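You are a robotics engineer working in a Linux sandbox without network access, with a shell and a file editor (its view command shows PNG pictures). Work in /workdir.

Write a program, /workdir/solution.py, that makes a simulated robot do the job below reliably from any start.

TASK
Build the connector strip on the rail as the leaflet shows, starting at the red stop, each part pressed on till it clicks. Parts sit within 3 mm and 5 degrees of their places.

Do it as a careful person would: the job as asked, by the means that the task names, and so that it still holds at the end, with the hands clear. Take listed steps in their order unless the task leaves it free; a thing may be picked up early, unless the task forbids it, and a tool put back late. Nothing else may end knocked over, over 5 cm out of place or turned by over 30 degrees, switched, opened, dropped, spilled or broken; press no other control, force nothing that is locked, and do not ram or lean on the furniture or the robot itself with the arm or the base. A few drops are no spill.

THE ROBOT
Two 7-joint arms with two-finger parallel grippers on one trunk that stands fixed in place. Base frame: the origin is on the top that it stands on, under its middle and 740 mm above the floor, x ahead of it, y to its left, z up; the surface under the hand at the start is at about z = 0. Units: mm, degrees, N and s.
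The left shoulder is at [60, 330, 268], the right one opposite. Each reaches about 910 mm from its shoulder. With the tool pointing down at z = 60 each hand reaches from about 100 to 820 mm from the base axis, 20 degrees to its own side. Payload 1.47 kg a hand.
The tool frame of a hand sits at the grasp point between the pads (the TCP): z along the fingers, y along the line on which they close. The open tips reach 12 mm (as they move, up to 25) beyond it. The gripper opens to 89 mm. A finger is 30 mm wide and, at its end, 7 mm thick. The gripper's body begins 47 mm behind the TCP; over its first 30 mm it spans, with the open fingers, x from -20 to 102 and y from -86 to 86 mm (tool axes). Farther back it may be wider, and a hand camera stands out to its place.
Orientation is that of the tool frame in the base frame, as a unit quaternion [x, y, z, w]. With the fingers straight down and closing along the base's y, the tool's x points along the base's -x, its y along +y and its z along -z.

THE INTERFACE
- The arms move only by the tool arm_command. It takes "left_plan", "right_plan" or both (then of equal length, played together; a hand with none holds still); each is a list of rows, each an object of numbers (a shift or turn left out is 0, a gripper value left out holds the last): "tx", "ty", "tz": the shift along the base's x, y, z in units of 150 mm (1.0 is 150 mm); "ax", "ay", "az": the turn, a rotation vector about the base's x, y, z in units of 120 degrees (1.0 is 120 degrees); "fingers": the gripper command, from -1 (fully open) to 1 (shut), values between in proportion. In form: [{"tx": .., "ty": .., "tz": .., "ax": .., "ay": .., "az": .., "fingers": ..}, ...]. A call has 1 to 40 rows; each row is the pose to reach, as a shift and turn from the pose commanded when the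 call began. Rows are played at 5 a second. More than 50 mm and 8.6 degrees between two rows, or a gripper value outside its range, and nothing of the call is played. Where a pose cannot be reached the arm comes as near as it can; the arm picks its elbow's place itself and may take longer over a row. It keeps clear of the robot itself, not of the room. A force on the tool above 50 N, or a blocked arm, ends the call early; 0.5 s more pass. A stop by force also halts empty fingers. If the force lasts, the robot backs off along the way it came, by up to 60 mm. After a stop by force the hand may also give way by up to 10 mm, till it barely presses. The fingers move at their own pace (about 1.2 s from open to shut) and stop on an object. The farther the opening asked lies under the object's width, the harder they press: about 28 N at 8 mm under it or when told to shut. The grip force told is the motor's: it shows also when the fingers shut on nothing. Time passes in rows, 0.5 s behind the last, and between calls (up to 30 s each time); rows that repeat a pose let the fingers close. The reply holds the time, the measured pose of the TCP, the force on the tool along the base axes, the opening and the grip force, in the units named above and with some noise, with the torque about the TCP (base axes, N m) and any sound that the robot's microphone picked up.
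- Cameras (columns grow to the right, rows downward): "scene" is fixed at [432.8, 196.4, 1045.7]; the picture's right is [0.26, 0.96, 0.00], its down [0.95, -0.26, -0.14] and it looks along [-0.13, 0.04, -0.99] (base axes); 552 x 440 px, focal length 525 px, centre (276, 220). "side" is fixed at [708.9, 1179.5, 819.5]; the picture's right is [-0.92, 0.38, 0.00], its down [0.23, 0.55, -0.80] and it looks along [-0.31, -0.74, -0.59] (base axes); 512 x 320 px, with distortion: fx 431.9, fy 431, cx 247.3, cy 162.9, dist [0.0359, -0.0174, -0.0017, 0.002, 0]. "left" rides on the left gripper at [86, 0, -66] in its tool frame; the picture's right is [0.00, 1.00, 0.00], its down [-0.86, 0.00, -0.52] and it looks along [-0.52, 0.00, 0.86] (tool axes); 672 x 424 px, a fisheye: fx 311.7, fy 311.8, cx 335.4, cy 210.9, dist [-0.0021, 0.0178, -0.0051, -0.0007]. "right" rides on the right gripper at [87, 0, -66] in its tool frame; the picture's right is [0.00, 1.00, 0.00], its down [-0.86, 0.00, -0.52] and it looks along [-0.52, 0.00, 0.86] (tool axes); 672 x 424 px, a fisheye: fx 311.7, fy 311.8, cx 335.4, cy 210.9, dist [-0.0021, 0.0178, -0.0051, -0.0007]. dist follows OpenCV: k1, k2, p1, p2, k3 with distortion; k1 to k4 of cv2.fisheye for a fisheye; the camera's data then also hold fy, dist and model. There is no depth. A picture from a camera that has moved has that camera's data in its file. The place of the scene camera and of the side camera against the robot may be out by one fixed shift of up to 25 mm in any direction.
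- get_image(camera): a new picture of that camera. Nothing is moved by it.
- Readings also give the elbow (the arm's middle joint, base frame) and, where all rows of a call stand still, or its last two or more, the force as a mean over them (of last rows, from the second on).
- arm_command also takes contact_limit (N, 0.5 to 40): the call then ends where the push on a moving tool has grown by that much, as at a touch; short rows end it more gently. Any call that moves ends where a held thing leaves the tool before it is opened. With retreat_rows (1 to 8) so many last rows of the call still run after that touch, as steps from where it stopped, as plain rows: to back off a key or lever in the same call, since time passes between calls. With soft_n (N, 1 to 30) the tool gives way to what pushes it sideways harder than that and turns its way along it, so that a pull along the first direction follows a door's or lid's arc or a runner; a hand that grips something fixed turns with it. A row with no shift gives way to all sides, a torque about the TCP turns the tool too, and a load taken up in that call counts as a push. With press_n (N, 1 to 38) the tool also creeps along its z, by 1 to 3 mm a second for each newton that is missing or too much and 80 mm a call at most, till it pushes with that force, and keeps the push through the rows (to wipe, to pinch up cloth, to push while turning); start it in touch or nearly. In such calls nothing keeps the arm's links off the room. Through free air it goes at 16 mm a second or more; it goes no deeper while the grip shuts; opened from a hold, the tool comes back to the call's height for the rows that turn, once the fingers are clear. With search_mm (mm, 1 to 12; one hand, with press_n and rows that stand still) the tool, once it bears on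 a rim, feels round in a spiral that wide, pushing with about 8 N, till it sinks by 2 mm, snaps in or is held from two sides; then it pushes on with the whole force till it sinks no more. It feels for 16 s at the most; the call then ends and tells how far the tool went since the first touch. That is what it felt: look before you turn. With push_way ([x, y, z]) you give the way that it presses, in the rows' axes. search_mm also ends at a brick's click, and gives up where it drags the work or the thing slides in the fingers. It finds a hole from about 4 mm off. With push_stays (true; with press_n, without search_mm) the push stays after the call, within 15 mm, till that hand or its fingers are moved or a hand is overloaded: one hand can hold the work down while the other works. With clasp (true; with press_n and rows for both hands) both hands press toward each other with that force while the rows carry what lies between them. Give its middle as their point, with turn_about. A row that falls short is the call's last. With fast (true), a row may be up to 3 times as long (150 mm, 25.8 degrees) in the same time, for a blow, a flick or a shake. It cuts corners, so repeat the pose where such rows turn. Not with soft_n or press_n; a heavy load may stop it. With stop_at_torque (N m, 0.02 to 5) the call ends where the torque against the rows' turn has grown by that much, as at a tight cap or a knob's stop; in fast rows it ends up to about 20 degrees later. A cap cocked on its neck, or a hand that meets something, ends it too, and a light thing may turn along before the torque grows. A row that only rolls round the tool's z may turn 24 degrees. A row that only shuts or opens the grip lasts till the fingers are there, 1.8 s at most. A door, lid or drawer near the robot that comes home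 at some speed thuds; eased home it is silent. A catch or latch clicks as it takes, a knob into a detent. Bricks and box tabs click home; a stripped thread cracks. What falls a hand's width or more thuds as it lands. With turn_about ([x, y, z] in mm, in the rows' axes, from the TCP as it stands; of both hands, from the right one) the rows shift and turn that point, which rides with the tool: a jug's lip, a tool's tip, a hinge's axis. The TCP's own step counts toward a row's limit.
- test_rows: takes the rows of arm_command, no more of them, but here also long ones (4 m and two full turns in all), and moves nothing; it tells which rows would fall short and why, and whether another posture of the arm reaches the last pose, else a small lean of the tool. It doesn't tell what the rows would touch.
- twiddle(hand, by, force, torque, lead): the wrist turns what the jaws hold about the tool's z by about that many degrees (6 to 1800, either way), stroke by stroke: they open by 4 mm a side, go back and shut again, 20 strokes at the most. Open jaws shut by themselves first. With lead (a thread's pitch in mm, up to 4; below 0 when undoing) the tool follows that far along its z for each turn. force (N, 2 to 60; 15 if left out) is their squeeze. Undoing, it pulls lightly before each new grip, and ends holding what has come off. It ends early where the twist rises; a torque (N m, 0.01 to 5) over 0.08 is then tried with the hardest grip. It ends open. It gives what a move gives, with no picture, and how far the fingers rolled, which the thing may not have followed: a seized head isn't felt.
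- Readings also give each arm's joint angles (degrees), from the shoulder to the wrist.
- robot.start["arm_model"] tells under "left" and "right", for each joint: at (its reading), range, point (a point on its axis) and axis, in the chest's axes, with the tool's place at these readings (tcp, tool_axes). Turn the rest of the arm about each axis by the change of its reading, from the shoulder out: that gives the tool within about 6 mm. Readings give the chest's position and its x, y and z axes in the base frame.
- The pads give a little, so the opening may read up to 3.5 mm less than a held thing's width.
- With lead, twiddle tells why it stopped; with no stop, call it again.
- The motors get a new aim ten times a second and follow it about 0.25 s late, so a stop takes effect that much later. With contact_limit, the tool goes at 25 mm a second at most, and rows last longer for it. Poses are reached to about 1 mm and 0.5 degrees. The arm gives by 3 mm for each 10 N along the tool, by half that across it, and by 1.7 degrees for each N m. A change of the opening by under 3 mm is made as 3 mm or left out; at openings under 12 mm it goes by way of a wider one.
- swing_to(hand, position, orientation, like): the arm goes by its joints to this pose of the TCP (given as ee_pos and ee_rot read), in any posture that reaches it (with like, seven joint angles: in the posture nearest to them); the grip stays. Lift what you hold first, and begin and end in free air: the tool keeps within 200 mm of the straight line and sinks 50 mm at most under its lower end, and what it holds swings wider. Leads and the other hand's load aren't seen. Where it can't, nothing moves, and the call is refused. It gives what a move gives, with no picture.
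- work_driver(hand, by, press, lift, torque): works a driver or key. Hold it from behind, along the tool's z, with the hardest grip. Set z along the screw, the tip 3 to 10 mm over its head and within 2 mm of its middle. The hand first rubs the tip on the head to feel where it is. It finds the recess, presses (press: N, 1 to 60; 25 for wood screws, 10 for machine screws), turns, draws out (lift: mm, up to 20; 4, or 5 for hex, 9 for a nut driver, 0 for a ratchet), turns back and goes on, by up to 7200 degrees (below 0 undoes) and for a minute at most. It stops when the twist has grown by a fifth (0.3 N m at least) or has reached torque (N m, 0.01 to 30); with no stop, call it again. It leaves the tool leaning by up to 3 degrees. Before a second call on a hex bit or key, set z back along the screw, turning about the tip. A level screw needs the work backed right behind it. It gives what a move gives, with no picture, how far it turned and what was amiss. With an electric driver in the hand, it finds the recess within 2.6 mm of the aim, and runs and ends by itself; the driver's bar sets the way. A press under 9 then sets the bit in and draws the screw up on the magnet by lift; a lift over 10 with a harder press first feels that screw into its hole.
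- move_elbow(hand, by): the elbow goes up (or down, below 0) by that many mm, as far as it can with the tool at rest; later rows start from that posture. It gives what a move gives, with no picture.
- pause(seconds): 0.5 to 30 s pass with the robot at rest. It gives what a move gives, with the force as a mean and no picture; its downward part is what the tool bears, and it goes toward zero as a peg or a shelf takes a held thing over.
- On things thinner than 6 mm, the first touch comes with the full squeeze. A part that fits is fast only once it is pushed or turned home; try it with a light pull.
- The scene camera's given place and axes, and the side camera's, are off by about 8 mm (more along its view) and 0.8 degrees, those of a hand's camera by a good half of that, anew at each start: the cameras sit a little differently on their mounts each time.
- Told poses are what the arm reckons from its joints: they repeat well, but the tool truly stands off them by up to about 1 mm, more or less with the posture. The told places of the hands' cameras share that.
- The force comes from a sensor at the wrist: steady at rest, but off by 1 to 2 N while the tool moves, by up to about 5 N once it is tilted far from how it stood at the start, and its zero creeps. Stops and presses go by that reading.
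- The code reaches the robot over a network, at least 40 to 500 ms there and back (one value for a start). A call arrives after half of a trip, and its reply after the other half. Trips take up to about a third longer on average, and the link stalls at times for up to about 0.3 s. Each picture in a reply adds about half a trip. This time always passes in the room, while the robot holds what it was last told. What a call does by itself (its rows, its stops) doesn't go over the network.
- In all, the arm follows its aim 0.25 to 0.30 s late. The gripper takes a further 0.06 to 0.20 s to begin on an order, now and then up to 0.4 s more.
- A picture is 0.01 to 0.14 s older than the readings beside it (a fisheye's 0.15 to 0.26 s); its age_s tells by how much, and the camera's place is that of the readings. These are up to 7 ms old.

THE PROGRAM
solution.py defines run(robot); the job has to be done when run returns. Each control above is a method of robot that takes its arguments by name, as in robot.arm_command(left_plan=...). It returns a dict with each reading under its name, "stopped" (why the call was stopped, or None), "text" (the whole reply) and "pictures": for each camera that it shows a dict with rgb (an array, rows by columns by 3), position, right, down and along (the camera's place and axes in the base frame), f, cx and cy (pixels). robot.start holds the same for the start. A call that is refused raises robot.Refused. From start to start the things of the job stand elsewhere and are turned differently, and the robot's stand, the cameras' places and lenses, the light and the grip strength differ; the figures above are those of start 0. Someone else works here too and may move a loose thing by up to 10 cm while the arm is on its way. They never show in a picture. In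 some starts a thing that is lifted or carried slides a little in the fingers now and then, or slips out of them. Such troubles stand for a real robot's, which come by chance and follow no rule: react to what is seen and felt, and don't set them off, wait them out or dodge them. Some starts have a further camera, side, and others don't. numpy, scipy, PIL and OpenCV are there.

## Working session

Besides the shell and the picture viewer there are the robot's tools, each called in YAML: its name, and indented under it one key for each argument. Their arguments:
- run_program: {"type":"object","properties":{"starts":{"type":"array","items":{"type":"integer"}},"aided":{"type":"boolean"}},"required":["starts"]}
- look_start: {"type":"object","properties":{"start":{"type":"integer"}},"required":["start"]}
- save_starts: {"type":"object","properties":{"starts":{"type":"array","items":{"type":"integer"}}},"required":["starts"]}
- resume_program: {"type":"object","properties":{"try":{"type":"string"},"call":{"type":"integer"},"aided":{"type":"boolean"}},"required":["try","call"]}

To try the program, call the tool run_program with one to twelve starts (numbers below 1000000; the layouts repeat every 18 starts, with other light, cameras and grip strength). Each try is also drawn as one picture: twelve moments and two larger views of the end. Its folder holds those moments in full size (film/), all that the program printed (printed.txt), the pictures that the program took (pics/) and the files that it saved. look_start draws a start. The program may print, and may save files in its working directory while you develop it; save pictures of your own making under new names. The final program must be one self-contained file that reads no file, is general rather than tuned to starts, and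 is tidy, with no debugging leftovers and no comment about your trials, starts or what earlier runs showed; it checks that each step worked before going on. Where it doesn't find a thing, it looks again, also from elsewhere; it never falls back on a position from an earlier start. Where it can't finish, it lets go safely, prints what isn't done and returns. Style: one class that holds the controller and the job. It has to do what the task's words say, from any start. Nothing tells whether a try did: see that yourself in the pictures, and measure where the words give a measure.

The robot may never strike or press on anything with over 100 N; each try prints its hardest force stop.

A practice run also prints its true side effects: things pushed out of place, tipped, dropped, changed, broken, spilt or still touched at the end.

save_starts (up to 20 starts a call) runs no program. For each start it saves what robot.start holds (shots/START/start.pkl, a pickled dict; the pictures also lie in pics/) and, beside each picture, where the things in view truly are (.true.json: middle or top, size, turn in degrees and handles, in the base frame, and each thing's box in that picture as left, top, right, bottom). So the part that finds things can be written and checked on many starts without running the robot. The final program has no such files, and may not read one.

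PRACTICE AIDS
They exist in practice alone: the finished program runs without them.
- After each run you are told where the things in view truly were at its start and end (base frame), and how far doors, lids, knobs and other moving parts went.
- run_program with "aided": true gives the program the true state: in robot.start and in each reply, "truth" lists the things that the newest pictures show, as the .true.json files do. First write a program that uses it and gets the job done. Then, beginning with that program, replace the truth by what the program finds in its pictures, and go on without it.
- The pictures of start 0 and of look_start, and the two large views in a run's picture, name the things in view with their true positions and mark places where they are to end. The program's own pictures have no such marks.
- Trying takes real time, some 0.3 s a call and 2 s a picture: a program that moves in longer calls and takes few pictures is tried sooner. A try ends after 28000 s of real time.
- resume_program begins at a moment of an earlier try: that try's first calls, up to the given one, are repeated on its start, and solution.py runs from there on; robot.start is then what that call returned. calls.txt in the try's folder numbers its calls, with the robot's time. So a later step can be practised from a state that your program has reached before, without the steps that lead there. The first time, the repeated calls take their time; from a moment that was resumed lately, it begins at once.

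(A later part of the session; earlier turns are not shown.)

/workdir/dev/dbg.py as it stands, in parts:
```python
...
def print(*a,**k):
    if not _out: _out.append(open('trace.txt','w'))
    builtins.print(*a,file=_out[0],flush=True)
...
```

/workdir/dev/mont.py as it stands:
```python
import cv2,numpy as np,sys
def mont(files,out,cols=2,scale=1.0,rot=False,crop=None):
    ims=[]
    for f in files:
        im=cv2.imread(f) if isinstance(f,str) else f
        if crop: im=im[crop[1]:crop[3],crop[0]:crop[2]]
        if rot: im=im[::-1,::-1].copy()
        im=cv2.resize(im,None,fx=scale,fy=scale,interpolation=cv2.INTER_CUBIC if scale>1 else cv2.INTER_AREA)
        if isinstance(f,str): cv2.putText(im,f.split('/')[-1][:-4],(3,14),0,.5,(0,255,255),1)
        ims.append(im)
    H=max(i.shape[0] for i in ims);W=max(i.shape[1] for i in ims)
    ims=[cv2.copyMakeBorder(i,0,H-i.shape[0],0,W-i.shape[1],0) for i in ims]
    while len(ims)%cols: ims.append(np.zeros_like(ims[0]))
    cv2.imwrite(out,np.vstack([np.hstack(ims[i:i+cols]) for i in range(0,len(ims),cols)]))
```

View /workdir/tmp/a.png

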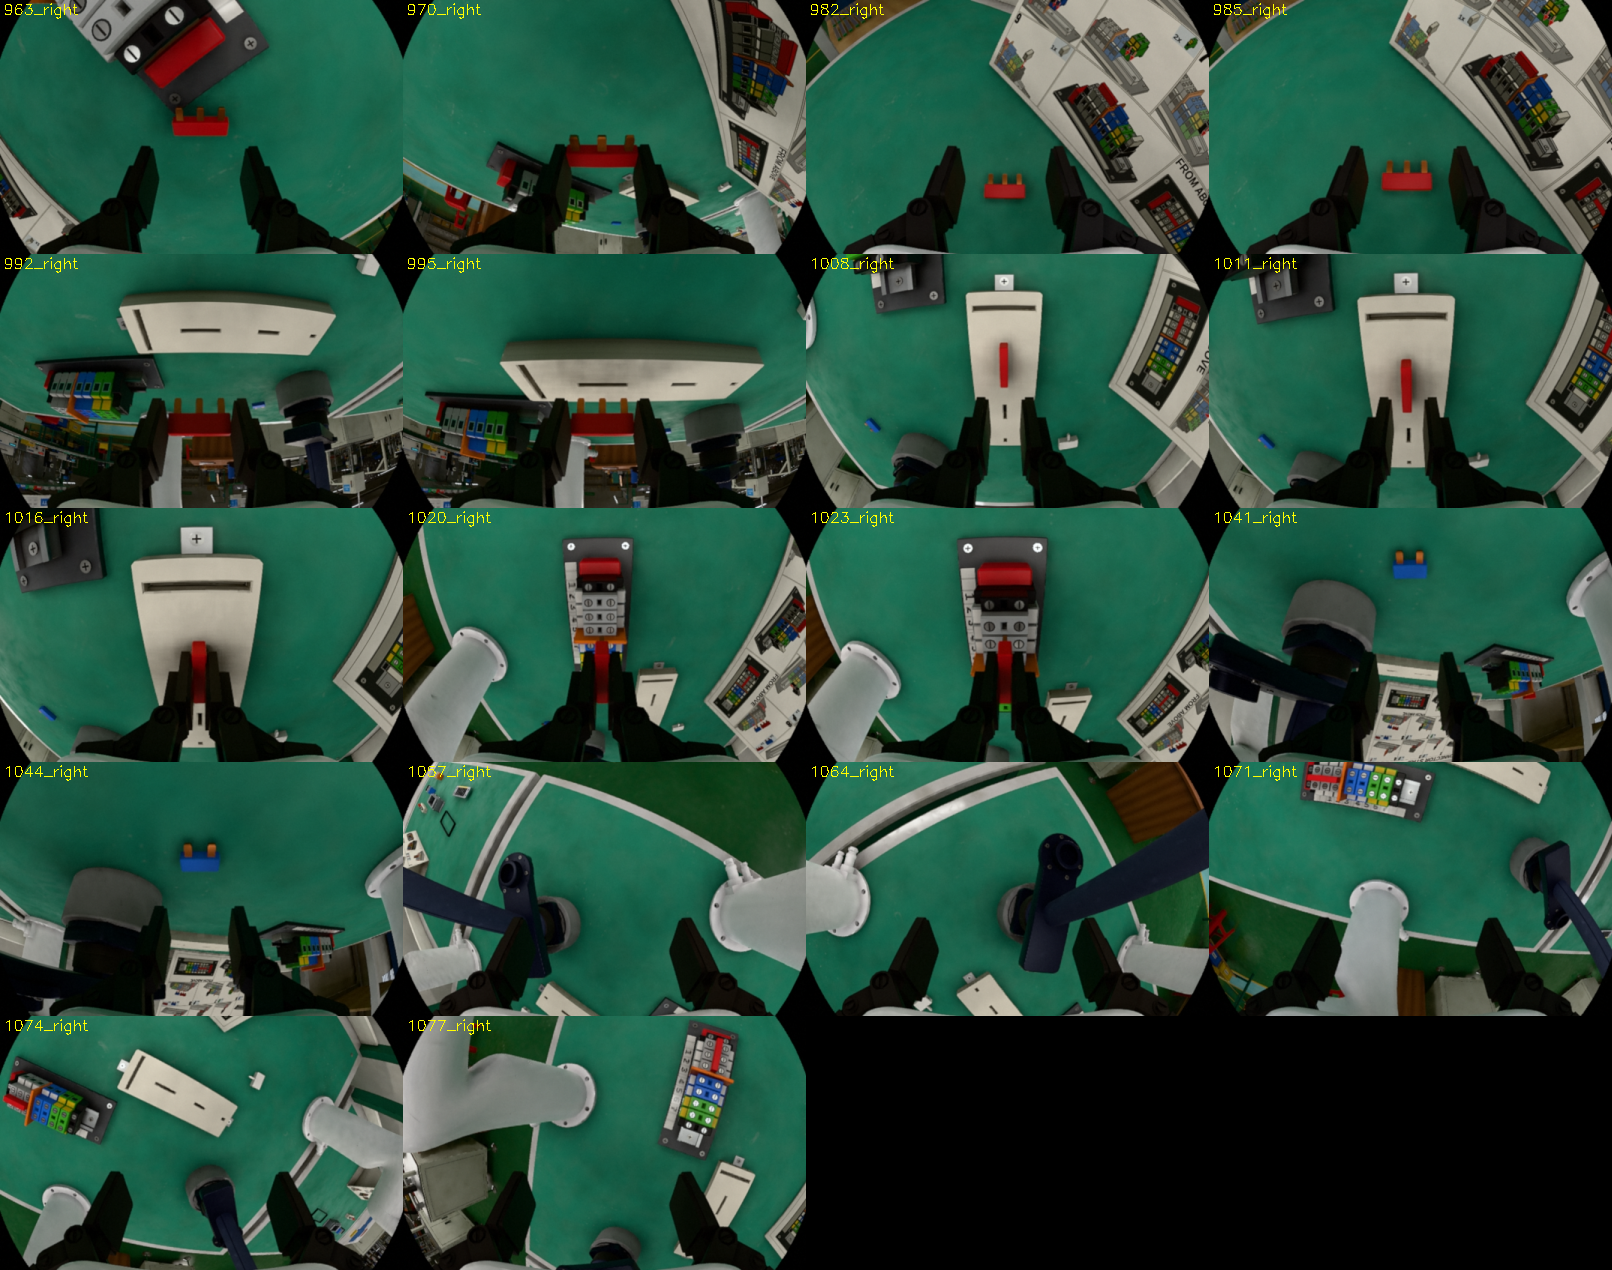

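```bash
cd /workdir; sed -n 978,994p runs/034_start220/calls.txt | tr '\n' '|'; cat src/30_class.py
```

```text
978 1485.2 s get_image|979 1486.6 s arm_command|980 1487.7 s pause|981 1487.8 s get_image|982 1489.3 s arm_command|983 1491.7 s arm_command|984 1492.7 s arm_command|985 1493.7 s arm_command|986 1495.1 s arm_command|987 1497.1 s arm_command|988 1499.3 s swing_to|989 1501.8 s swing_to|990 1504.0 s arm_command|991 1505.9 s swing_to|992 1506.9 s swing_to|993 1507.9 s pause|994 1508.0 s get_image|

Setback = RuntimeError  # a step went wrong; the job goes on from a new look


class StripBuilder:
    """The controller of both arms and the job."""

    def __init__(self, robot):
        self.robot = robot
        self.now = robot.start
        chest = np.array(robot.start["chest position"], float)
        self.arms = {hand: make_arm(robot.start["arm_model"][hand], chest, side)
                     for hand, side in zip(HANDS, (-1, 1))}
        self.random = np.random.default_rng(0)
        self.calibrations, self.parking = {}, {}
        self.trails = {hand: [] for hand in HANDS}  # the rows of joints that each arm came by
        self.refused = {hand: [] for hand in HANDS}  # those that it could not take
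        self.unreached = {hand: [] for hand in HANDS}  # those to which it found no way
        self.shunned = {hand: [] for hand in HANDS}  # the tool poses at which a grip or put failed
        self.rail = self.leaflet = self.held = self.working = None
        self.holder = None  # in the rail's frame
        self.backdrops = []  # views of the bare rail, each with the hand that took it
        self.loose, self.good_places, self.dismissed = [], [], []
        self.done = self.popped = 0  # steps, and parts that were heard to come off again
        self.surveyed = self.clicked = self.troubled = False

    # Readings

    def correction(self, hand):
        """What takes the told poses of a hand and its camera to the true ones, as far as is known."""
        errors = self.calibrations[hand].errors if hand in self.calibrations else 0.0
        return corrections(self.arms[hand], self.joints(hand), errors)[0]

    def pose(self, hand):
        told = shift(np.array(self.now[hand + "_ee_pos"], float))
        told[:3, :3] = Rotation.from_quat(self.now[hand + "_ee_rot"]).as_matrix()
        return self.correction(hand) @ told

    def joints(self, hand):
        return np.radians(self.now[hand + "_joint angles"])

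    def opening(self, hand):
        return self.now[hand + "_opening"]

    def force(self, hand):
        return np.array(self.now[hand + "_wrist_force"], float)

    # The room

    def trunk(self):
        """The mast between the arms and the column under each shoulder."""
        things = [solids([(0, 0, 0, 0, 0, 30), (0, 0, 0, 0, 30, 90)], radius=(52, 38)),
                  solids([(-105, 70, -28, 28, 80, 128)], radius=6),
                  solids([(0, 0, 0, 0, 0, 900)], shift(0, 0, 115) @ turn("y", -14.6), 30)]
        for arm in self.arms.values():
            things.append(solids([(0, 0, 0, 0, 0, 150), (0, 0, 0, 0, -10, 8), (-75, 0, 0, 0, 20, 50)],
                                 shift(*arm.shoulder[:2]), (56, 65, 28)))
        return np.vstack(things)

    def columns(self):
        """The room round the columns that the robot keeps its hands out of."""
        return np.vstack([solids([(0, 0, 0, 0, 0, 150)], shift(*arm.shoulder[:2]), 73)
                          for arm in self.arms.values()])

    def furniture(self):
        """What stands round the bench top, and the leaflet; room for it while it is not found."""
        if self.rail is None:
            return NOTHING
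        return np.vstack([solids(SURROUNDINGS, self.rail),
                          solids([(-360, 330, 170, 470, 0, 275)], self.rail) if self.leaflet is None
                          else solids([LEAFLET], self.leaflet @ turn("x", -LEAFLET_LEAN))])

    def jigs(self):
        """The rail on its plate, with the stop, and the holder."""
        return np.vstack([solids([PLATE, RAIL, STOP], self.rail), NOTHING if self.holder is None
                          else solids([HOLDER, HOLDER_LUGS], self.rail @ self.holder)])

    def slot(self, kind, owner=None):
        """The pose of a part that stands in its slot of the holder, or in another kind's."""
        along, (yaw, height) = SHAPES[owner or kind].slot[0], SHAPES[kind].slot[3:]
        return self.rail @ self.holder @ shift(along, 0, height) @ turn("z", yaw)

    def seat(self, step):
        kind, along, height = STEPS[step]
        return self.rail @ shift(along, 0, height) @ turn("z", 0 if "bridge" in kind else -90)

    def strip(self, first=0, last=None):
        """The parts that are home, or those of some steps."""
        return np.vstack([NOTHING] + [solids(SHAPES[STEPS[step][0]].boxes, self.seat(step))
                                      for step in range(first, self.done if last is None else last)])

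    def others(self, part):
        """The loose parts but one."""
        return np.vstack([NOTHING] + [solids(SHAPES[other.kind].boxes, other.pose)
                                      for other in self.loose if other is not part])

    def arm_solids(self, hand, margin, joints=None):
        joints = self.joints(hand) if joints is None else joints
        balls = self.arm_balls(hand, joints, self.opening(hand))[0]
        balls = balls[balls[:, 3] > 8]
        return solids(np.repeat(balls[:, :3], 2, axis=1), radius=balls[:, 3] + margin)

    def obstacles(self, hand, without=None, at_once=False):
        """Everything that this hand's arm has to keep off, now or once the other is parked."""
        top, other = 0 if self.surveyed else 66, HANDS[hand == "left"]
        things = [solids([(-3000, 3000, -3000, 3000, -500, top), (-600, 250, -300, 300, 820, 2000)]),
                  self.furniture(), self.trunk(),
                  self.arm_solids(other, 15, None if at_once else self.parking[other][0])]
        if self.rail is not None:
            things += [self.jigs(), self.strip()]
        return np.vstack(things + [self.others(without)])

    def hand_balls(self, opening, held=None):
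        balls = [BODY_BALLS, finger_balls(opening)]
        if held is not None:
            points = carry(held.pose, corners(SHAPES[held.kind].boxes).reshape(-1, 3))
            balls.append(np.column_stack([points, np.full(len(points), 2.0)]))
        return np.vstack(balls)

    def arm_balls(self, hand, joints, opening, held=None):
        """For each row of joints: the balls of the arm, then those of the hand."""
        arm, tool = self.arms[hand], self.hand_balls(opening, held)
        links = link_poses(arm, joints)
        riders = links[:, ARM_BALLS[:, 0].astype(int) - 1]
        centres = np.concatenate([
            np.einsum("nkab,kb->nka", riders[..., :3, :3], arm.balls) + riders[..., :3, 3],
            carry(links[:, 6] @ arm.tool, tool[:, :3])], 1)
        radii = np.broadcast_to(np.r_[ARM_BALLS[:, 4], tool[:, 3]], centres.shape[:2])
        return np.concatenate([centres, radii[..., None]], 2)

    def hand_room(self, poses, opening, things):
        """The least gap between the hand and the things, at each tool pose."""
        balls = self.hand_balls(opening)
        return (distance(carry(poses, balls[:, :3]), things) - balls[:, 3]).min(-1)

    def arm_room(self, hand, joints, opening, things, held=None, links_only=False):
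        """The least gap of the arm to the things and to itself, for each row of joints."""
        balls = self.arm_balls(hand, joints, opening, held)
        count, body = len(ARM_BALLS), len(BODY_BALLS)
        moving = balls[:, 3:count if links_only else None]
        gaps = distance(moving[..., :3], things) - moving[..., 3]
        gaps[:, :count - 3] -= 6

        def between(first, second):
            apart = np.linalg.norm(first[:, :, None, :3] - second[:, None, :, :3], axis=-1)
            return (apart - first[:, :, None, 3] - second[:, None, :, 3]).min((1, 2))

        front = balls[:, 15:][:, balls[0, 15:, 3] > 8]
        return np.minimum.reduce([gaps.min(1), between(balls[:, :8], front),
                                  between(balls[:, 8:17], balls[:, count + 2:count + body]) + 10])

    # Planning

    def stations(self, hand, goals, away, opening, things, least=0.5):
        """The tool poses among the goals that this arm can come to in a straight line from
        the shift away: for each its index, its cost and the joints at the line's far end."""
        goals = np.array(goals).reshape(-1, 4, 4)
        away = np.broadcast_to(away, (len(goals), 3))
        index = np.flatnonzero(~is_among(as_rows(goals), self.shunned[hand]))
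        for part in (0, 0.1, 0.25, 0.5, 1) if away.any() else (0,):
            poses = goals[index].copy()
            poses[:, :3, 3] += away[index] * part
            index = index[self.hand_room(poses, opening, np.vstack([things, self.columns()])) > least]
        if not len(index):
            return []
        first, which = postures(self.arms[hand], goals[index], (0, -35, 35, -70, 70))
        index, joints, room = index[which], first, np.full(len(first), 40.0)
        for part in (0, 0.5, 1) if away.any() else (0,):
            if not len(index):
                return []
            poses = goals[index].copy()
            poses[:, :3, 3] += away[index] * part
            joints, reached = solve_joints(self.arms[hand], poses, joints)
            room = np.minimum(room, self.arm_room(hand, joints, opening, things, links_only=True))
            keep = reached & within_limits(joints) & (room > 4)
            index, joints, first, room = index[keep], joints[keep], first[keep], room[keep]
        if not len(index):
            return []
        spare = np.minimum(np.minimum(first, joints) - JOINT_ROOM[:, 0],
                           JOINT_ROOM[:, 1] - np.maximum(first, joints)).min(1)
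        sweep = np.abs(joints - first).max(1)
        costs = (0.5 * np.abs(first[:, 2]) + 0.4 * np.abs(first[:, 4]) + 4 * (first[:, 5] < 0)
                 + 3 * sweep + 0.25 * np.abs(joints - self.joints(hand)).max(1) * (hand == self.working)
                 + 5 * np.maximum(0, 0.25 - spare) + (40 - room) / 20)
        balls = self.arm_balls(hand, first, opening)[:, 17:]
        costs += np.maximum(0, 30 - (distance(balls[..., :3], self.trunk()) - balls[..., 3]).min(1)) / 8
        found = {}
        usable = (sweep < 0.6) & ~(is_among(joints, self.refused[hand])
                                   | is_among(joints, self.unreached[hand]))
        for row in np.argsort(costs):
            if usable[row] and index[row] not in found:
                found[index[row]] = Record(hand=hand, index=index[row], cost=costs[row],
                                           joints=joints[row], pose=goals[index[row]],
                                           away=away[index[row]])
        return list(found.values())

    def route(self, hand, goal):
        """Rows of joints that lead to the goal in straight, free lines; None if there are none."""
        arm, start, things = self.arms[hand], self.joints(hand), self.obstacles(hand, at_once=True)

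        def room(joints):
            return self.arm_room(hand, joints, self.opening(hand), things, self.held)

        pair = np.array([start, goal])
        ends = room(pair)
        if ends[1] < 0:
            return None

        def free(first, last):
            steps = int(np.abs(last - first) @ JOINT_SWEEP) + 3
            path = np.linspace(first, last, steps)
            needed = np.minimum.reduce([ends[0] - 2 + 40 * np.abs(path - start).max(1),
                                        ends[1] - 2 + 40 * np.abs(path - goal).max(1),
                                        np.full(steps, 18.0)])
            order = np.argsort(np.arange(steps) * 0.618 % 1)
            if is_among(path[np.abs(path - start).max(1) > 0.2], self.refused[hand]).any():
                return False
            return all((room(path[rows]) > needed[rows]).all()
                       for rows in np.split(order, [10, 50]) if len(rows))

        def detours():
            yield []
            for rise in (50, 110, 200):
                lifted, reached = solve_joints(arm, shift(0, 0, rise) @ tool_poses(arm, pair), pair)
                lifted = np.where((reached & within_limits(lifted))[:, None], lifted, pair)
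                yield from ([lifted.mean(0)], [lifted[0]], [lifted[1]], list(lifted))
            for lean, bend in TUCKS:
                tucked = [np.r_[row[0], np.radians([lean, 0, bend, 0, 180 - bend - lean]), row[6]]
                          for row in pair]
                yield from ([np.mean(tucked, 0)], tucked[:1], tucked[1:], tucked)

        for path in detours():
            if all(free(a, b) for a, b in zip([start] + path, path + [goal])):
                return path + [goal]
        back = [start]
        for row in self.trails[hand][:-9:-1]:
            if not free(back[-1], row):
                break
            back.append(row)
        path = self.explore(back, goal, free, lambda rows: rows[
            (room(rows) > 22) & faces_forward(arm, rows) & (tool_poses(arm, rows)[:, 2, 3] < 650)])
        legs = []
        while path is not None and len(path) > 1:
            path = path[next(at for at in range(len(path) - 1, 0, -1)
                             if at == 1 or free(path[0], path[at])):]
            legs.append(path[0])
        return legs or None

    def explore(self, back, goal, free, clear):
        """Grows trees of free lines, from the way that the arm came and from the goal, till
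        the two meet; the way along them."""
        trees = [[back[:count + 1] for count in range(len(back))], [[goal]]]
        for attempt in range(400):
            own, other = trees if attempt % 2 else trees[::-1]
            aim = self.random.uniform(*JOINT_ROOM.T) * (1, 0.5, 0.5, 1, 1, 1, 1)
            branch = min(own, key=lambda branch: np.abs(branch[-1] - aim) @ JOINT_SWEEP)
            steps = branch[-1] + (aim - branch[-1]) * self.random.uniform(0, 0.7, (24, 7))
            step = next((row for row in clear(steps)[:3] if free(branch[-1], row)), None)
            if step is not None:
                own.append(branch + [step])
                nearest = sorted(other, key=lambda branch: np.abs(branch[-1] - step) @ JOINT_SWEEP)
                for meeting in nearest[:2]:
                    if free(step, meeting[-1]):
                        way = own[-1] + meeting[::-1]
                        return way if attempt % 2 else way[::-1]
        return None

    # Motion

    def act(self, control, **arguments):
        """Calls a control that moves the robot; true if it ran to its end."""
        self.now = getattr(self.robot, control)(**arguments)
        heard = " ".join(line for line in self.now["text"].splitlines() if line.startswith("heard"))
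        self.clicked |= "snap" in heard or "click" in heard
        self.popped += "pop" in heard
        if self.held is not None and self.opening(self.working) < self.held.width - 5:
            self.held = None
            raise Setback("the part slipped out of the fingers")
        return not self.now["stopped"] and "out of reach" not in self.now["text"]

    def drive(self, hand, by, twist=np.zeros(3), step=25.0, opening=None, rest=0, **options):
        """Shifts and turns the tool's aim in a straight line."""
        count = int(np.clip(np.ceil(max(np.linalg.norm(by) / step, np.linalg.norm(twist) / 6)),
                            1, 40 - rest))
        rows = []
        for part in np.minimum(1, np.arange(1, count + rest + 1) / count):
            values = np.r_[by / 150, twist / 120] * part
            rows.append(dict(zip(("tx", "ty", "tz", "ax", "ay", "az"), values.tolist())))
            if opening is not None:
                rows[-1]["fingers"] = float(np.clip(1 - 2 * opening / FULL_OPENING, -1, 1))
        return self.act("arm_command", **{hand + "_plan": rows}, **options)

    def move(self, hand, goal, step=25.0, **options):
        """Takes the tool in a straight line to a pose."""
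        return self.drive(hand, *difference(self.pose(hand), goal), step, **options)

    def settle(self, hand, goal, within=0.35):
        """Corrects the tool's pose till it reads right."""
        for gain in (1, 0.8, 0.7, 0.6):
            by, twist = difference(self.pose(hand), goal)
            if np.linalg.norm(by * (1, 1, 0.4)) < within and np.linalg.norm(twist) < 1.5 * within:
                break
            self.drive(hand, gain * by, gain * twist, 10, rest=1)

    def set_fingers(self, hand, opening):
        self.drive(hand, np.zeros(3), opening=opening, rest=1)

    def swing(self, hand, goal):
        """Goes by the joints, by halves where the tool would stray from its line or the robot
        refuses; false if it refuses even a short way, or takes another posture."""
        arm, start = self.arms[hand], self.joints(hand)
        poses = tool_poses(arm, np.linspace(start, goal, 9))
        line, sweep = poses[:, :3, 3], np.abs(goal - start).max()
        if (sweep < 2.3 and line[:, 2].min() > line[[0, -1], 2].min() - 30
                and np.linalg.norm(line - np.linspace(line[0], line[-1], 9), axis=1).max() < 110):
            orientation = Rotation.from_matrix(poses[-1, :3, :3]).as_quat()
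            try:
                arrived = self.act("swing_to", hand=hand, position=line[-1].tolist(),
                                   orientation=orientation.tolist(), like=np.degrees(goal).tolist())
            except self.robot.Refused:
                if sweep < 0.45:
                    self.refused[hand].append(goal)
                    return False
            else:
                self.trails[hand].append(start)
                planned, actual = self.arm_balls(hand, [goal, self.joints(hand)], 0)
                if arrived and np.linalg.norm(planned - actual, axis=1).max() < 30:
                    return True
                self.refused[hand].append(goal)
                if not arrived:
                    raise Setback("the arm was stopped on its way")
                return False
        return self.swing(hand, (start + goal) / 2) and self.swing(hand, goal)

    def travel(self, hand, goal):
        """Takes the arm to a row of joints round everything; false if it finds no way."""
        for _ in range(3):
            path = self.route(hand, goal)
            if path is None:
                break
            if all(self.swing(hand, joints) for joints in path):
                return True
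        self.unreached[hand].append(goal)
        return False

    def choose_parking(self):
        """Ranks the postures in which each arm is least in the way of the other, among those
        that it can swing to freely from over the rail."""
        headings = np.arange(-150, 151, 15)
        rows = np.radians([[(heading, lean, 0, bend, 0, 180 - bend - lean, 0) for heading in headings]
                           for lean, bend in TUCKS])
        things, rows = np.vstack([self.furniture(), self.trunk()]), rows.reshape(-1, 7)
        for hand, other in zip(HANDS, HANDS[::-1]):
            room = self.arm_room(hand, rows, FULL_OPENING, things)
            balls = self.arm_balls(hand, rows, FULL_OPENING)[:, 3:len(ARM_BALLS) + 1, :3]
            spots = [self.arms[other].shoulder, *carry(self.rail, [(0, 80, 250), (0, 0, 450)])]
            gaps = [np.linalg.norm(balls - spot, axis=2).min(1) for spot in spots]
            x, y, _ = carry(np.linalg.inv(self.rail), balls[:, -1]).T
            trespass = (y > BENCH[2] - 100) * np.maximum(0, np.abs(x) - BENCH[1] + 40)
            passage, home = room.reshape(len(TUCKS), -1).max(0), gaps[1][:len(headings)].argmin()
            passage = [passage[min(at, home):max(at, home) + 1].min() for at in range(len(headings))]
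            costs = (10 * np.maximum(0, 66 - room) + 3 * trespass - sum(gaps)
                     + 30 * np.maximum(0, 45 - np.tile(passage, len(TUCKS))))
            self.parking[hand] = rows[np.argsort(costs)[:12]]

    def park(self, hand):
        """Takes the arm out of the way, to the best posture that there is a way to."""
        for rank, joints in enumerate(self.parking[hand]):
            if np.abs(joints - self.joints(hand)).max() < 0.15 or self.travel(hand, joints):
                self.parking[hand] = np.roll(self.parking[hand], -rank, 0)
                return
        raise Setback(f"the {hand} arm cannot get out of the way")

    def use(self, hand):
        """Makes this hand the working one; the other gets out of its way."""
        if self.working != hand:
            self.park(HANDS[hand == "left"])
            self.working = hand
        if hand not in self.calibrations:
            self.calibrate(hand)
        self.rail = self.calibrations[hand].rail
```

```bash
cd /workdir; cat > solution.py <<'E'
def run(robot):
    s = robot.start
    for k in ("right_ee_pos", "right_ee_rot", "right_opening", "right_gripper_force", "right_joint angles", "right_wrist_force"):
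        print(k, s[k])
    print([l for l in s["text"].splitlines() if "heard" in l or "left the" in l or "slid" in l or "stop" in l])
    robot.get_image(camera="right")
    robot.get_image(camera="scene")
E
```

```text
(no output)
```

resume_program:
  try: "034_start220"
  call: 987

```text
start 220: the program ran to its end; ended at 1497 s after 2 calls; force stops 0; side effects: ts bridge is still touched; picture: runs/035_start220/film.png
truly, at the start (base frame, mm): end clamp middle [336.0, 390.0, 6.0], turned 15.0 degrees; phase terminal middle [669.0, 248.0, 8.0], turned 78.0 degrees; phase terminal middle [202.0, 289.0, 8.0], turned 173.0 degrees; phase terminal middle [600.0, 421.0, 8.0], turned -93.0 degrees; partition plate middle [267.0, 65.0, 34.0], turned -135.0 degrees; neutral terminal middle [491.0, 198.0, 8.0], turned 36.0 degrees; neutral terminal middle [428.0, 134.0, 8.0], turned -46.0 degrees; earth terminal middle [333.0, 21.0, 8.0], turned -71.0 degrees; earth terminal middle [375.0, 71.0, 8.0], turned -86.0 degrees; end clamp middle [97.0, 73.0, 6.0], turned -167.0 degrees; plug-in bridge middle [387.0, 288.0, 7.0], turned 98.0 degrees; plug-in bridge middle [-26.0, 107.0, 4.0], turned 68.0 degrees; marker tag middle [200.0, -139.0, 6.0], turned 55.0 degrees; leaflet middle [525.0, -64.0, 133.0], turned -148.0 degrees
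truly, at the end (base frame, mm): end clamp middle [324.0, 261.0, 41.0], turned 45.0 degrees; phase terminal middle [293.0, 229.0, 45.0], turned -135.0 degrees; phase terminal middle [314.0, 251.0, 45.0], turned -135.0 degrees; phase terminal middle [304.0, 240.0, 45.0], turned 45.0 degrees; partition plate middle [286.0, 222.0, 49.0], turned -135.0 degrees; neutral terminal middle [268.0, 204.0, 45.0], turned -135.0 degrees; neutral terminal middle [279.0, 215.0, 45.0], turned -135.0 degrees; earth terminal middle [246.0, 182.0, 45.0], turned 45.0 degrees; earth terminal middle [257.0, 193.0, 45.0], turned 45.0 degrees; end clamp middle [236.0, 173.0, 41.0], turned 45.0 degrees; plug-in bridge middle [304.0, 240.0, 72.0], turned -135.0 degrees; plug-in bridge middle [-25.0, 106.0, 80.0], turned 68.0 degrees; marker tag middle [200.0, -139.0, 6.0], turned 55.0 degrees
right_ee_pos [-24.5, 106.0, 106.4]
right_ee_rot [0.189, 0.947, -0.051, 0.254]
right_opening 27.2
right_gripper_force 28.0
right_joint angles [52.1, 48.9, 74.7, 108.4, -57.7, 96.2, -9.9]
right_wrist_force [0.1, -0.4, -0.2]
[]
```

resume_program:
  try: "034_start220"
  call: 988

```text
start 220: the program ran to its end; ended at 1500 s after 2 calls; force stops 0; side effects: ts bridge is still touched; picture: runs/036_start220/film.png
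truly, at the start (base frame, mm): end clamp middle [336.0, 390.0, 6.0], turned 15.0 degrees; phase terminal middle [669.0, 248.0, 8.0], turned 78.0 degrees; phase terminal middle [202.0, 289.0, 8.0], turned 173.0 degrees; phase terminal middle [600.0, 421.0, 8.0], turned -93.0 degrees; partition plate middle [267.0, 65.0, 34.0], turned -135.0 degrees; neutral terminal middle [491.0, 198.0, 8.0], turned 36.0 degrees; neutral terminal middle [428.0, 134.0, 8.0], turned -46.0 degrees; earth terminal middle [333.0, 21.0, 8.0], turned -71.0 degrees; earth terminal middle [375.0, 71.0, 8.0], turned -86.0 degrees; end clamp middle [97.0, 73.0, 6.0], turned -167.0 degrees; plug-in bridge middle [387.0, 288.0, 7.0], turned 98.0 degrees; plug-in bridge middle [-26.0, 107.0, 4.0], turned 68.0 degrees; marker tag middle [200.0, -139.0, 6.0], turned 55.0 degrees; leaflet middle [525.0, -64.0, 133.0], turned -148.0 degrees
truly, at the end (base frame, mm): end clamp middle [324.0, 261.0, 41.0], turned 45.0 degrees; phase terminal middle [293.0, 229.0, 45.0], turned -135.0 degrees; phase terminal middle [314.0, 251.0, 45.0], turned -135.0 degrees; phase terminal middle [304.0, 240.0, 45.0], turned 45.0 degrees; partition plate middle [286.0, 222.0, 49.0], turned -135.0 degrees; neutral terminal middle [268.0, 204.0, 45.0], turned -135.0 degrees; neutral terminal middle [279.0, 215.0, 45.0], turned -135.0 degrees; earth terminal middle [246.0, 182.0, 45.0], turned 45.0 degrees; earth terminal middle [257.0, 193.0, 45.0], turned 45.0 degrees; end clamp middle [236.0, 173.0, 41.0], turned 45.0 degrees; plug-in bridge middle [304.0, 240.0, 72.0], turned -135.0 degrees; plug-in bridge middle [-102.0, 170.0, 198.0], turned 10.0 degrees; marker tag middle [200.0, -139.0, 6.0], turned 55.0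 degrees
right_ee_pos [-94.5, 158.0, 220.8]
right_ee_rot [0.64, 0.758, -0.111, -0.058]
right_opening 27.2
right_gripper_force 28.0
right_joint angles [49.3, 17.6, 58.4, 106.5, -0.8, 65.5, 7.4]
right_wrist_force [0.2, -0.5, -0.7]
[]
```

resume_program:
  try: "034_start220"
  call: 989

```text
start 220: the program ran to its end; ended at 1502 s after 2 calls; force stops 0; side effects: ts bridge is still touched; picture: runs/037_start220/film.png
truly, at the start (base frame, mm): end clamp middle [336.0, 390.0, 6.0], turned 15.0 degrees; phase terminal middle [669.0, 248.0, 8.0], turned 78.0 degrees; phase terminal middle [202.0, 289.0, 8.0], turned 173.0 degrees; phase terminal middle [600.0, 421.0, 8.0], turned -93.0 degrees; partition plate middle [267.0, 65.0, 34.0], turned -135.0 degrees; neutral terminal middle [491.0, 198.0, 8.0], turned 36.0 degrees; neutral terminal middle [428.0, 134.0, 8.0], turned -46.0 degrees; earth terminal middle [333.0, 21.0, 8.0], turned -71.0 degrees; earth terminal middle [375.0, 71.0, 8.0], turned -86.0 degrees; end clamp middle [97.0, 73.0, 6.0], turned -167.0 degrees; plug-in bridge middle [387.0, 288.0, 7.0], turned 98.0 degrees; plug-in bridge middle [-26.0, 107.0, 4.0], turned 68.0 degrees; marker tag middle [200.0, -139.0, 6.0], turned 55.0 degrees; leaflet middle [525.0, -64.0, 133.0], turned -148.0 degrees
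truly, at the end (base frame, mm): end clamp middle [324.0, 261.0, 41.0], turned 45.0 degrees; phase terminal middle [293.0, 229.0, 45.0], turned -135.0 degrees; phase terminal middle [314.0, 251.0, 45.0], turned -135.0 degrees; phase terminal middle [304.0, 240.0, 45.0], turned 45.0 degrees; partition plate middle [286.0, 222.0, 49.0], turned -135.0 degrees; neutral terminal middle [268.0, 204.0, 45.0], turned -135.0 degrees; neutral terminal middle [279.0, 215.0, 45.0], turned -135.0 degrees; earth terminal middle [246.0, 182.0, 45.0], turned 45.0 degrees; earth terminal middle [257.0, 193.0, 45.0], turned 45.0 degrees; end clamp middle [236.0, 173.0, 41.0], turned 45.0 degrees; plug-in bridge middle [304.0, 240.0, 72.0], turned -135.0 degrees; plug-in bridge middle [-142.0, 163.0, 301.0], turned 59.0 degrees; marker tag middle [200.0, -139.0, 6.0], turned 55.0 degrees
right_ee_pos [-119.9, 155.0, 313.9]
right_ee_rot [0.291, 0.91, -0.085, -0.284]
right_opening 27.2
right_gripper_force 28.0
right_joint angles [45.5, 2.4, 52.1, 107.7, 34.6, 69.1, -59.1]
right_wrist_force [-0.5, -0.3, -0.3]
[]
```

```bash
ls /workdir/runs | tail -4
```

```text
034_start230
035_start220
036_start220
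037_start220
```

```bash
cd /workdir; cp main.py solution.py; cat src/25_grips.py; grep -n "bridge" src/10_head.py; grep -n "def visit" -A22 src/35_look.py
```

```text
def seating_grips(kind):
    """The upright grips with which a part is pressed home, with the camera on either side.
    The fingers keep off the neighbour, which is toward the part's -y, or a bridge's -x."""
    form = SHAPES[kind]
    beside = (0, 16.6 - form.thickness / 2)
    if "bridge" in kind:
        across, width, spot = (1, 0, 0), form.thickness, (max(0, 17.5 - form.width / 2), 0, 15.5)
    elif kind == "partition plate":
        across, width, spot = (0, 1, 0), form.width, (0, 0, 42)
    elif kind == "marker tag":
        across, width, spot = (0, 1, 0), form.width, (*beside, 15.5)
    else:
        across, width, spot = (0, 1, 0), 2 * form.boxes[1, 1], (*beside, form.boxes[1, 4] + 1.3)
    return [Record(tool=frame(side * np.array(across), -UP, spot) @ shift(0, 0, -tip_reach(width)),
                   width=width, cost=0.0) for side in (1, -1)]


def handling_grips(kind):
    """Grips on a part's edges that keep the fingers just off the bench when it lies on its -y
    face. Those that lean toward its head also let it be stood up."""
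    form = SHAPES[kind]
    body, half = form.boxes[0], form.thickness / 2
    pinned = kind in PINNED
    low = 0 if pinned else body[4]
    choices = [(turn("x", -lean) @ frame((0, side, 0), -UP), 0, form.width, lean)
               for lean in (20, 25, 30, 45, 60, 75, 90, 105, 120, 135) for side in (1, -1)]
    choices += [(turn("z", tilt) @ frame((side, 0, 0), (0, -1, 0)), 2, form.height - low, 90 - abs(tilt))
                for tilt in (0, 15, -15, 30, -30, 45, -45) for side in (1, -1)]
    grips = []
    for (tool, axis, width, lean), lift in itertools.product(choices, (0, 3)):
        pad = carry(tool, patch(0, 22, -15, 15, 0, 1)[:, [1, 2, 0]] + (0, 0, tip_reach(width) - 22))
        place = np.array([0, min(1.6, 0.6 * half) + lift - half - pad[:, 1].min(), 0])
        touching = pad[pad[:, 1] + place[1] < half]
        rides_over_pins = pinned and axis == 2 and (lift or lean < 90)
        if rides_over_pins or not len(touching):
            continue
        place[0] = -touching[:, 0].mean()
        place[2] = (body[4:].mean() - touching[:, 2].mean() if axis == 0 else (form.height + low) / 2)
        if axis == 0 and lean <= 60:
            place[2] = max(place[2], (8 if pinned else 14 if form.slot else 2.5) - pad[:, 2].min())
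        area = (touching[:, 2] + place[2] < body[5]).sum() if axis == 0 else len(touching)
        if area > min(25, form.thickness * 2):
            stands = axis == 0 and lean < 90 and not lift and tool[1, 0] > 0
            grips.append(Record(tool=shift(place) @ tool, width=width, stands=stands,
                                cost=0.3 * lift + (axis == 2) + 20 / area))
    return grips


def rescue_grips(kind, pose):
    """Grips across any two faces of a part, however it lies, that come down on it steeply."""
    boxes, down, grips = SHAPES[kind].boxes.reshape(-1, 3, 2), -pose[2, :3], []
    for axis in np.flatnonzero(np.abs(down) < 0.7):
        across, doubt = np.eye(3)[axis], (0, 1, 2 * (kind in PINNED))[axis]
        plane = np.delete(np.eye(3), axis, 0)
        faces = [patch(*np.delete(box, axis, 0).ravel(), 0, 1.5)[:, :2] @ plane for box in boxes]
        ends = np.repeat(boxes[:, axis], [len(face) for face in faces], 0)
        plumb = down * (1 - across) / np.linalg.norm(down * (1 - across))
        for lean, side in itertools.product((0, 20, -20, 40, -40, 55, -55), (1, -1)):
            way = carry(turn(across, lean), plumb)
            tool = frame(np.cross(side * across, way), way)
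            x, _, z = (np.vstack(faces) @ tool[:3, :3]).T
            asides = x.mean() + np.array([0, 9, -9, 18, -18])
            for aside, depth in itertools.product(asides, (3, 6, 10, 15, 21)):
                beside = np.abs(x - aside) < 15
                if not beside.any():
                    continue
                tips = z[beside].min() + depth
                touched = ends[beside & (z < tips)]
                low, high = touched.min(), touched.max()
                area = min((touched[:, 0] == low).sum(), (touched[:, 1] == high).sum())
                if area >= 8:
                    grip = (shift(across * (low + high) / 2) @ tool
                            @ shift(aside, 0, tips - tip_reach(high - low)))
                    grips.append(Record(tool=grip, width=high - low,
                                        cost=40 / area + abs(lean) / 30 + doubt))
    return grips
83:    "red bridge": shape("red", LONG_BRIDGE, (-30.3, 37.4, 4.6, 0, 5.5)),
84:    "blue bridge": shape("blue", SHORT_BRIDGE, (36.3, 22, 4.6, 0, 5.5)),
88:PINNED = ["marker tag", "blue bridge", "red bridge"]  # each also fits the slots of those after it
95:    ("earth terminal", 46.9, 19), ("end clamp", 60.8, 19), ("red bridge", -34.5, 58.4),
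96:    ("blue bridge", 8.4, 58.4), ("marker tag", 60.8, 51.4)]
47:    def visit(self, stations):
48-        """Goes to the cheapest of the stations that there is a way to, and returns it."""
49-        for station in sorted(stations, key=lambda station: station.cost)[:6]:
50-            if self.travel(station.hand, station.joints):
51-                return station
52-        return None
53-
54-    def sight(self, hand, backdrop=None):
55-        """A view through the hand's camera once it has come to rest."""
56-        self.act("pause", seconds=0.5)
57-        return self.picture(hand, backdrop=backdrop)
58-
59-    def look_at(self, hand, target, ranges, slants=(0, 25)):
60-        """A view of a spot through this hand's camera; None if the arm cannot get there."""
61-        return self.visit(self.viewpoints(hand, target, ranges, slants)) and self.sight(hand)
62-
63-    def views_around(self, hand, target, ranges, slants):
64-        """Views of a spot, each as unlike the ones before as is convenient."""
65-        stations, visited = self.viewpoints(hand, target, ranges, slants), []
66-        costs = [station.cost for station in stations]
67-        while True:
68-            for station, cost in zip(stations, costs):
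69-                novelty = min([np.linalg.norm(station.eye - other.eye) / 50 + np.linalg.norm(
```

```bash
cd /workdir; python - <<'E'
import sys,glob; sys.path[:0]=['dev']
from mont import mont
F=[sorted(glob.glob(f'runs/{r}_start220/pics/*_{c}.png'))[-1] for c in('right','scene') for r in('035','036','037')]
print(F); mont(F,'tmp/a.png',3,0.8)
E
```

```text
['runs/035_start220/pics/1052_right.png', 'runs/036_start220/pics/1054_right.png', 'runs/037_start220/pics/1055_right.png', 'runs/035_start220/pics/1053_scene.png', 'runs/036_start220/pics/1055_scene.png', 'runs/037_start220/pics/1056_scene.png']
```

View /workdir/tmp/a.png

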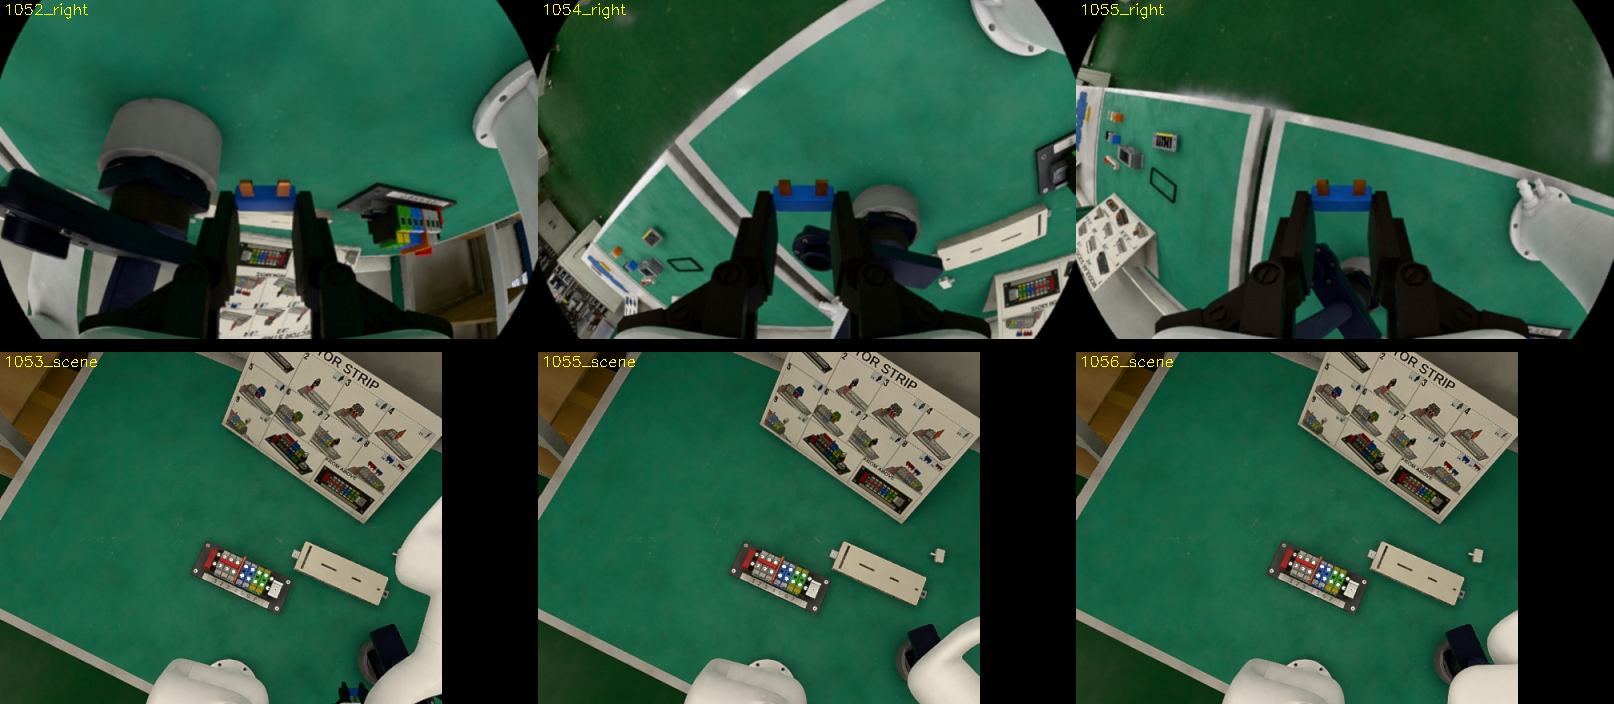

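```bash
cd /workdir; grep -n "SHORT_BRIDGE =\|^BENCH\|^SURROUNDINGS" -A2 src/10_head.py; cat > solution.py <<'E'
def run(robot):
    s = robot.start
    print(s["text"][-900:])
    robot.pause(seconds=3)
E
```

```text
75:SHORT_BRIDGE = centred(27.4, 8, 12, 27) + mirrored(5.2, 10.2, 3, 0, 12)
76-TAG = centred(30, 11, 12, 30) + centred(3, 5, 0, 12)
77-SHAPES = {
--
110:BENCH = (-600, 590, -310, 490)
111:SURROUNDINGS = [(-3000, 3000, 470, 3000, 0, 2000), (-3000, -640, 40, 3000, 0, 2000),
112-                (610, 3000, 335, 3000, 0, 2000), (680, 3000, -300, 3000, 0, 280)]
113-
```

resume_program:
  try: "034_start220"
  call: 990

```text
start 220: the program ran to its end; ended at 1507 s after 1 calls; force stops 0; side effects: ts bridge on the floor; picture: runs/038_start220/film.png
truly, at the start (base frame, mm): end clamp middle [336.0, 390.0, 6.0], turned 15.0 degrees; phase terminal middle [669.0, 248.0, 8.0], turned 78.0 degrees; phase terminal middle [202.0, 289.0, 8.0], turned 173.0 degrees; phase terminal middle [600.0, 421.0, 8.0], turned -93.0 degrees; partition plate middle [267.0, 65.0, 34.0], turned -135.0 degrees; neutral terminal middle [491.0, 198.0, 8.0], turned 36.0 degrees; neutral terminal middle [428.0, 134.0, 8.0], turned -46.0 degrees; earth terminal middle [333.0, 21.0, 8.0], turned -71.0 degrees; earth terminal middle [375.0, 71.0, 8.0], turned -86.0 degrees; end clamp middle [97.0, 73.0, 6.0], turned -167.0 degrees; plug-in bridge middle [387.0, 288.0, 7.0], turned 98.0 degrees; plug-in bridge middle [-26.0, 107.0, 4.0], turned 68.0 degrees; marker tag middle [200.0, -139.0, 6.0], turned 55.0 degrees; leaflet middle [525.0, -64.0, 133.0], turned -148.0 degrees
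truly, at the end (base frame, mm): end clamp middle [324.0, 261.0, 41.0], turned 45.0 degrees; phase terminal middle [293.0, 229.0, 45.0], turned -135.0 degrees; phase terminal middle [314.0, 251.0, 45.0], turned -135.0 degrees; phase terminal middle [304.0, 240.0, 45.0], turned 45.0 degrees; partition plate middle [286.0, 222.0, 49.0], turned -135.0 degrees; neutral terminal middle [268.0, 204.0, 45.0], turned -135.0 degrees; neutral terminal middle [279.0, 215.0, 45.0], turned -135.0 degrees; earth terminal middle [246.0, 182.0, 45.0], turned 45.0 degrees; earth terminal middle [257.0, 193.0, 45.0], turned 45.0 degrees; end clamp middle [236.0, 173.0, 41.0], turned 45.0 degrees; plug-in bridge middle [304.0, 240.0, 72.0], turned -135.0 degrees; marker tag middle [200.0, -139.0, 6.0], turned 55.0 degrees
time_s: 1503.3
left_ee_pos: [-394.6, 594.3, 347.4]
left_ee_rot: [0.26, 0.966, -0.001, 0.001]
left_wrist_force: [0.8, -0.1, -0.4]
left_mean force: [0.89, -0.19, -0.32]
left_torque: [0.01, 0.13, 0.0]
left_opening: 66.0
left_gripper_force: 0.0
left_joint angles: [-145.0, 10.0, -5.4, 85.1, 0.8, 85.1, -0.5]
left_elbow: [-26.9, 385.0, 547.9]
right_ee_pos: [-120.1, 155.0, 313.4]
right_ee_rot: [0.292, 0.909, -0.085, -0.283]
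right_wrist_force: [0.0, -0.5, -0.5]
right_mean force: [-0.23, -0.48, -0.46]
right_torque: [0.06, 0.06, -0.04]
right_opening: 88.4
right_gripper_force: 0.1
right_joint angles: [45.5, 2.4, 52.1, 107.7, 34.7, 69.0, -59.1]
right_elbow: [62.0, -269.0, 559.0]
right joints allow a turn about the tool's z of: [230.0, -110.0]
chest position: [0.1, 0.1, 267.9]
chest axes: [[1.0, 0.0, 0.0], [0.0, 1.0, 0.0], [0.0, 0.0, 1.0]]
heard: thud, thud, thud
```

```bash
cd /workdir; cp main.py solution.py
```

```text
(no output)
```

```bash
cd /workdir; for r in 035 036 037 038; do echo $r; tail -6 runs/${r}_start220/calls.txt | tr '\n' '|'; echo; done; grep -n "set_fingers" src/35_look.py; diff <(head -987 runs/034_start220/calls.txt) <(head -987 runs/035_start220/calls.txt) | head
```

```text
035
984 1492.7 s arm_command|985 1493.7 s arm_command|986 1495.1 s arm_command|987 1497.1 s arm_command|988 1497.3 s get_image|989 1497.4 s get_image|
036
985 1493.7 s arm_command|986 1495.1 s arm_command|987 1497.1 s arm_command|988 1499.3 s swing_to|989 1499.4 s get_image|990 1499.5 s get_image|
037
986 1495.1 s arm_command|987 1497.1 s arm_command|988 1499.3 s swing_to|989 1501.5 s swing_to|990 1501.5 s get_image|991 1501.7 s get_image|
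038
986 1495.1 s arm_command|987 1497.1 s arm_command|988 1499.3 s swing_to|989 1501.5 s swing_to|990 1503.3 s arm_command|991 1506.8 s pause|
133:        self.set_fingers(hand, FULL_OPENING)
333:        self.set_fingers(self.working, FULL_OPENING)
```

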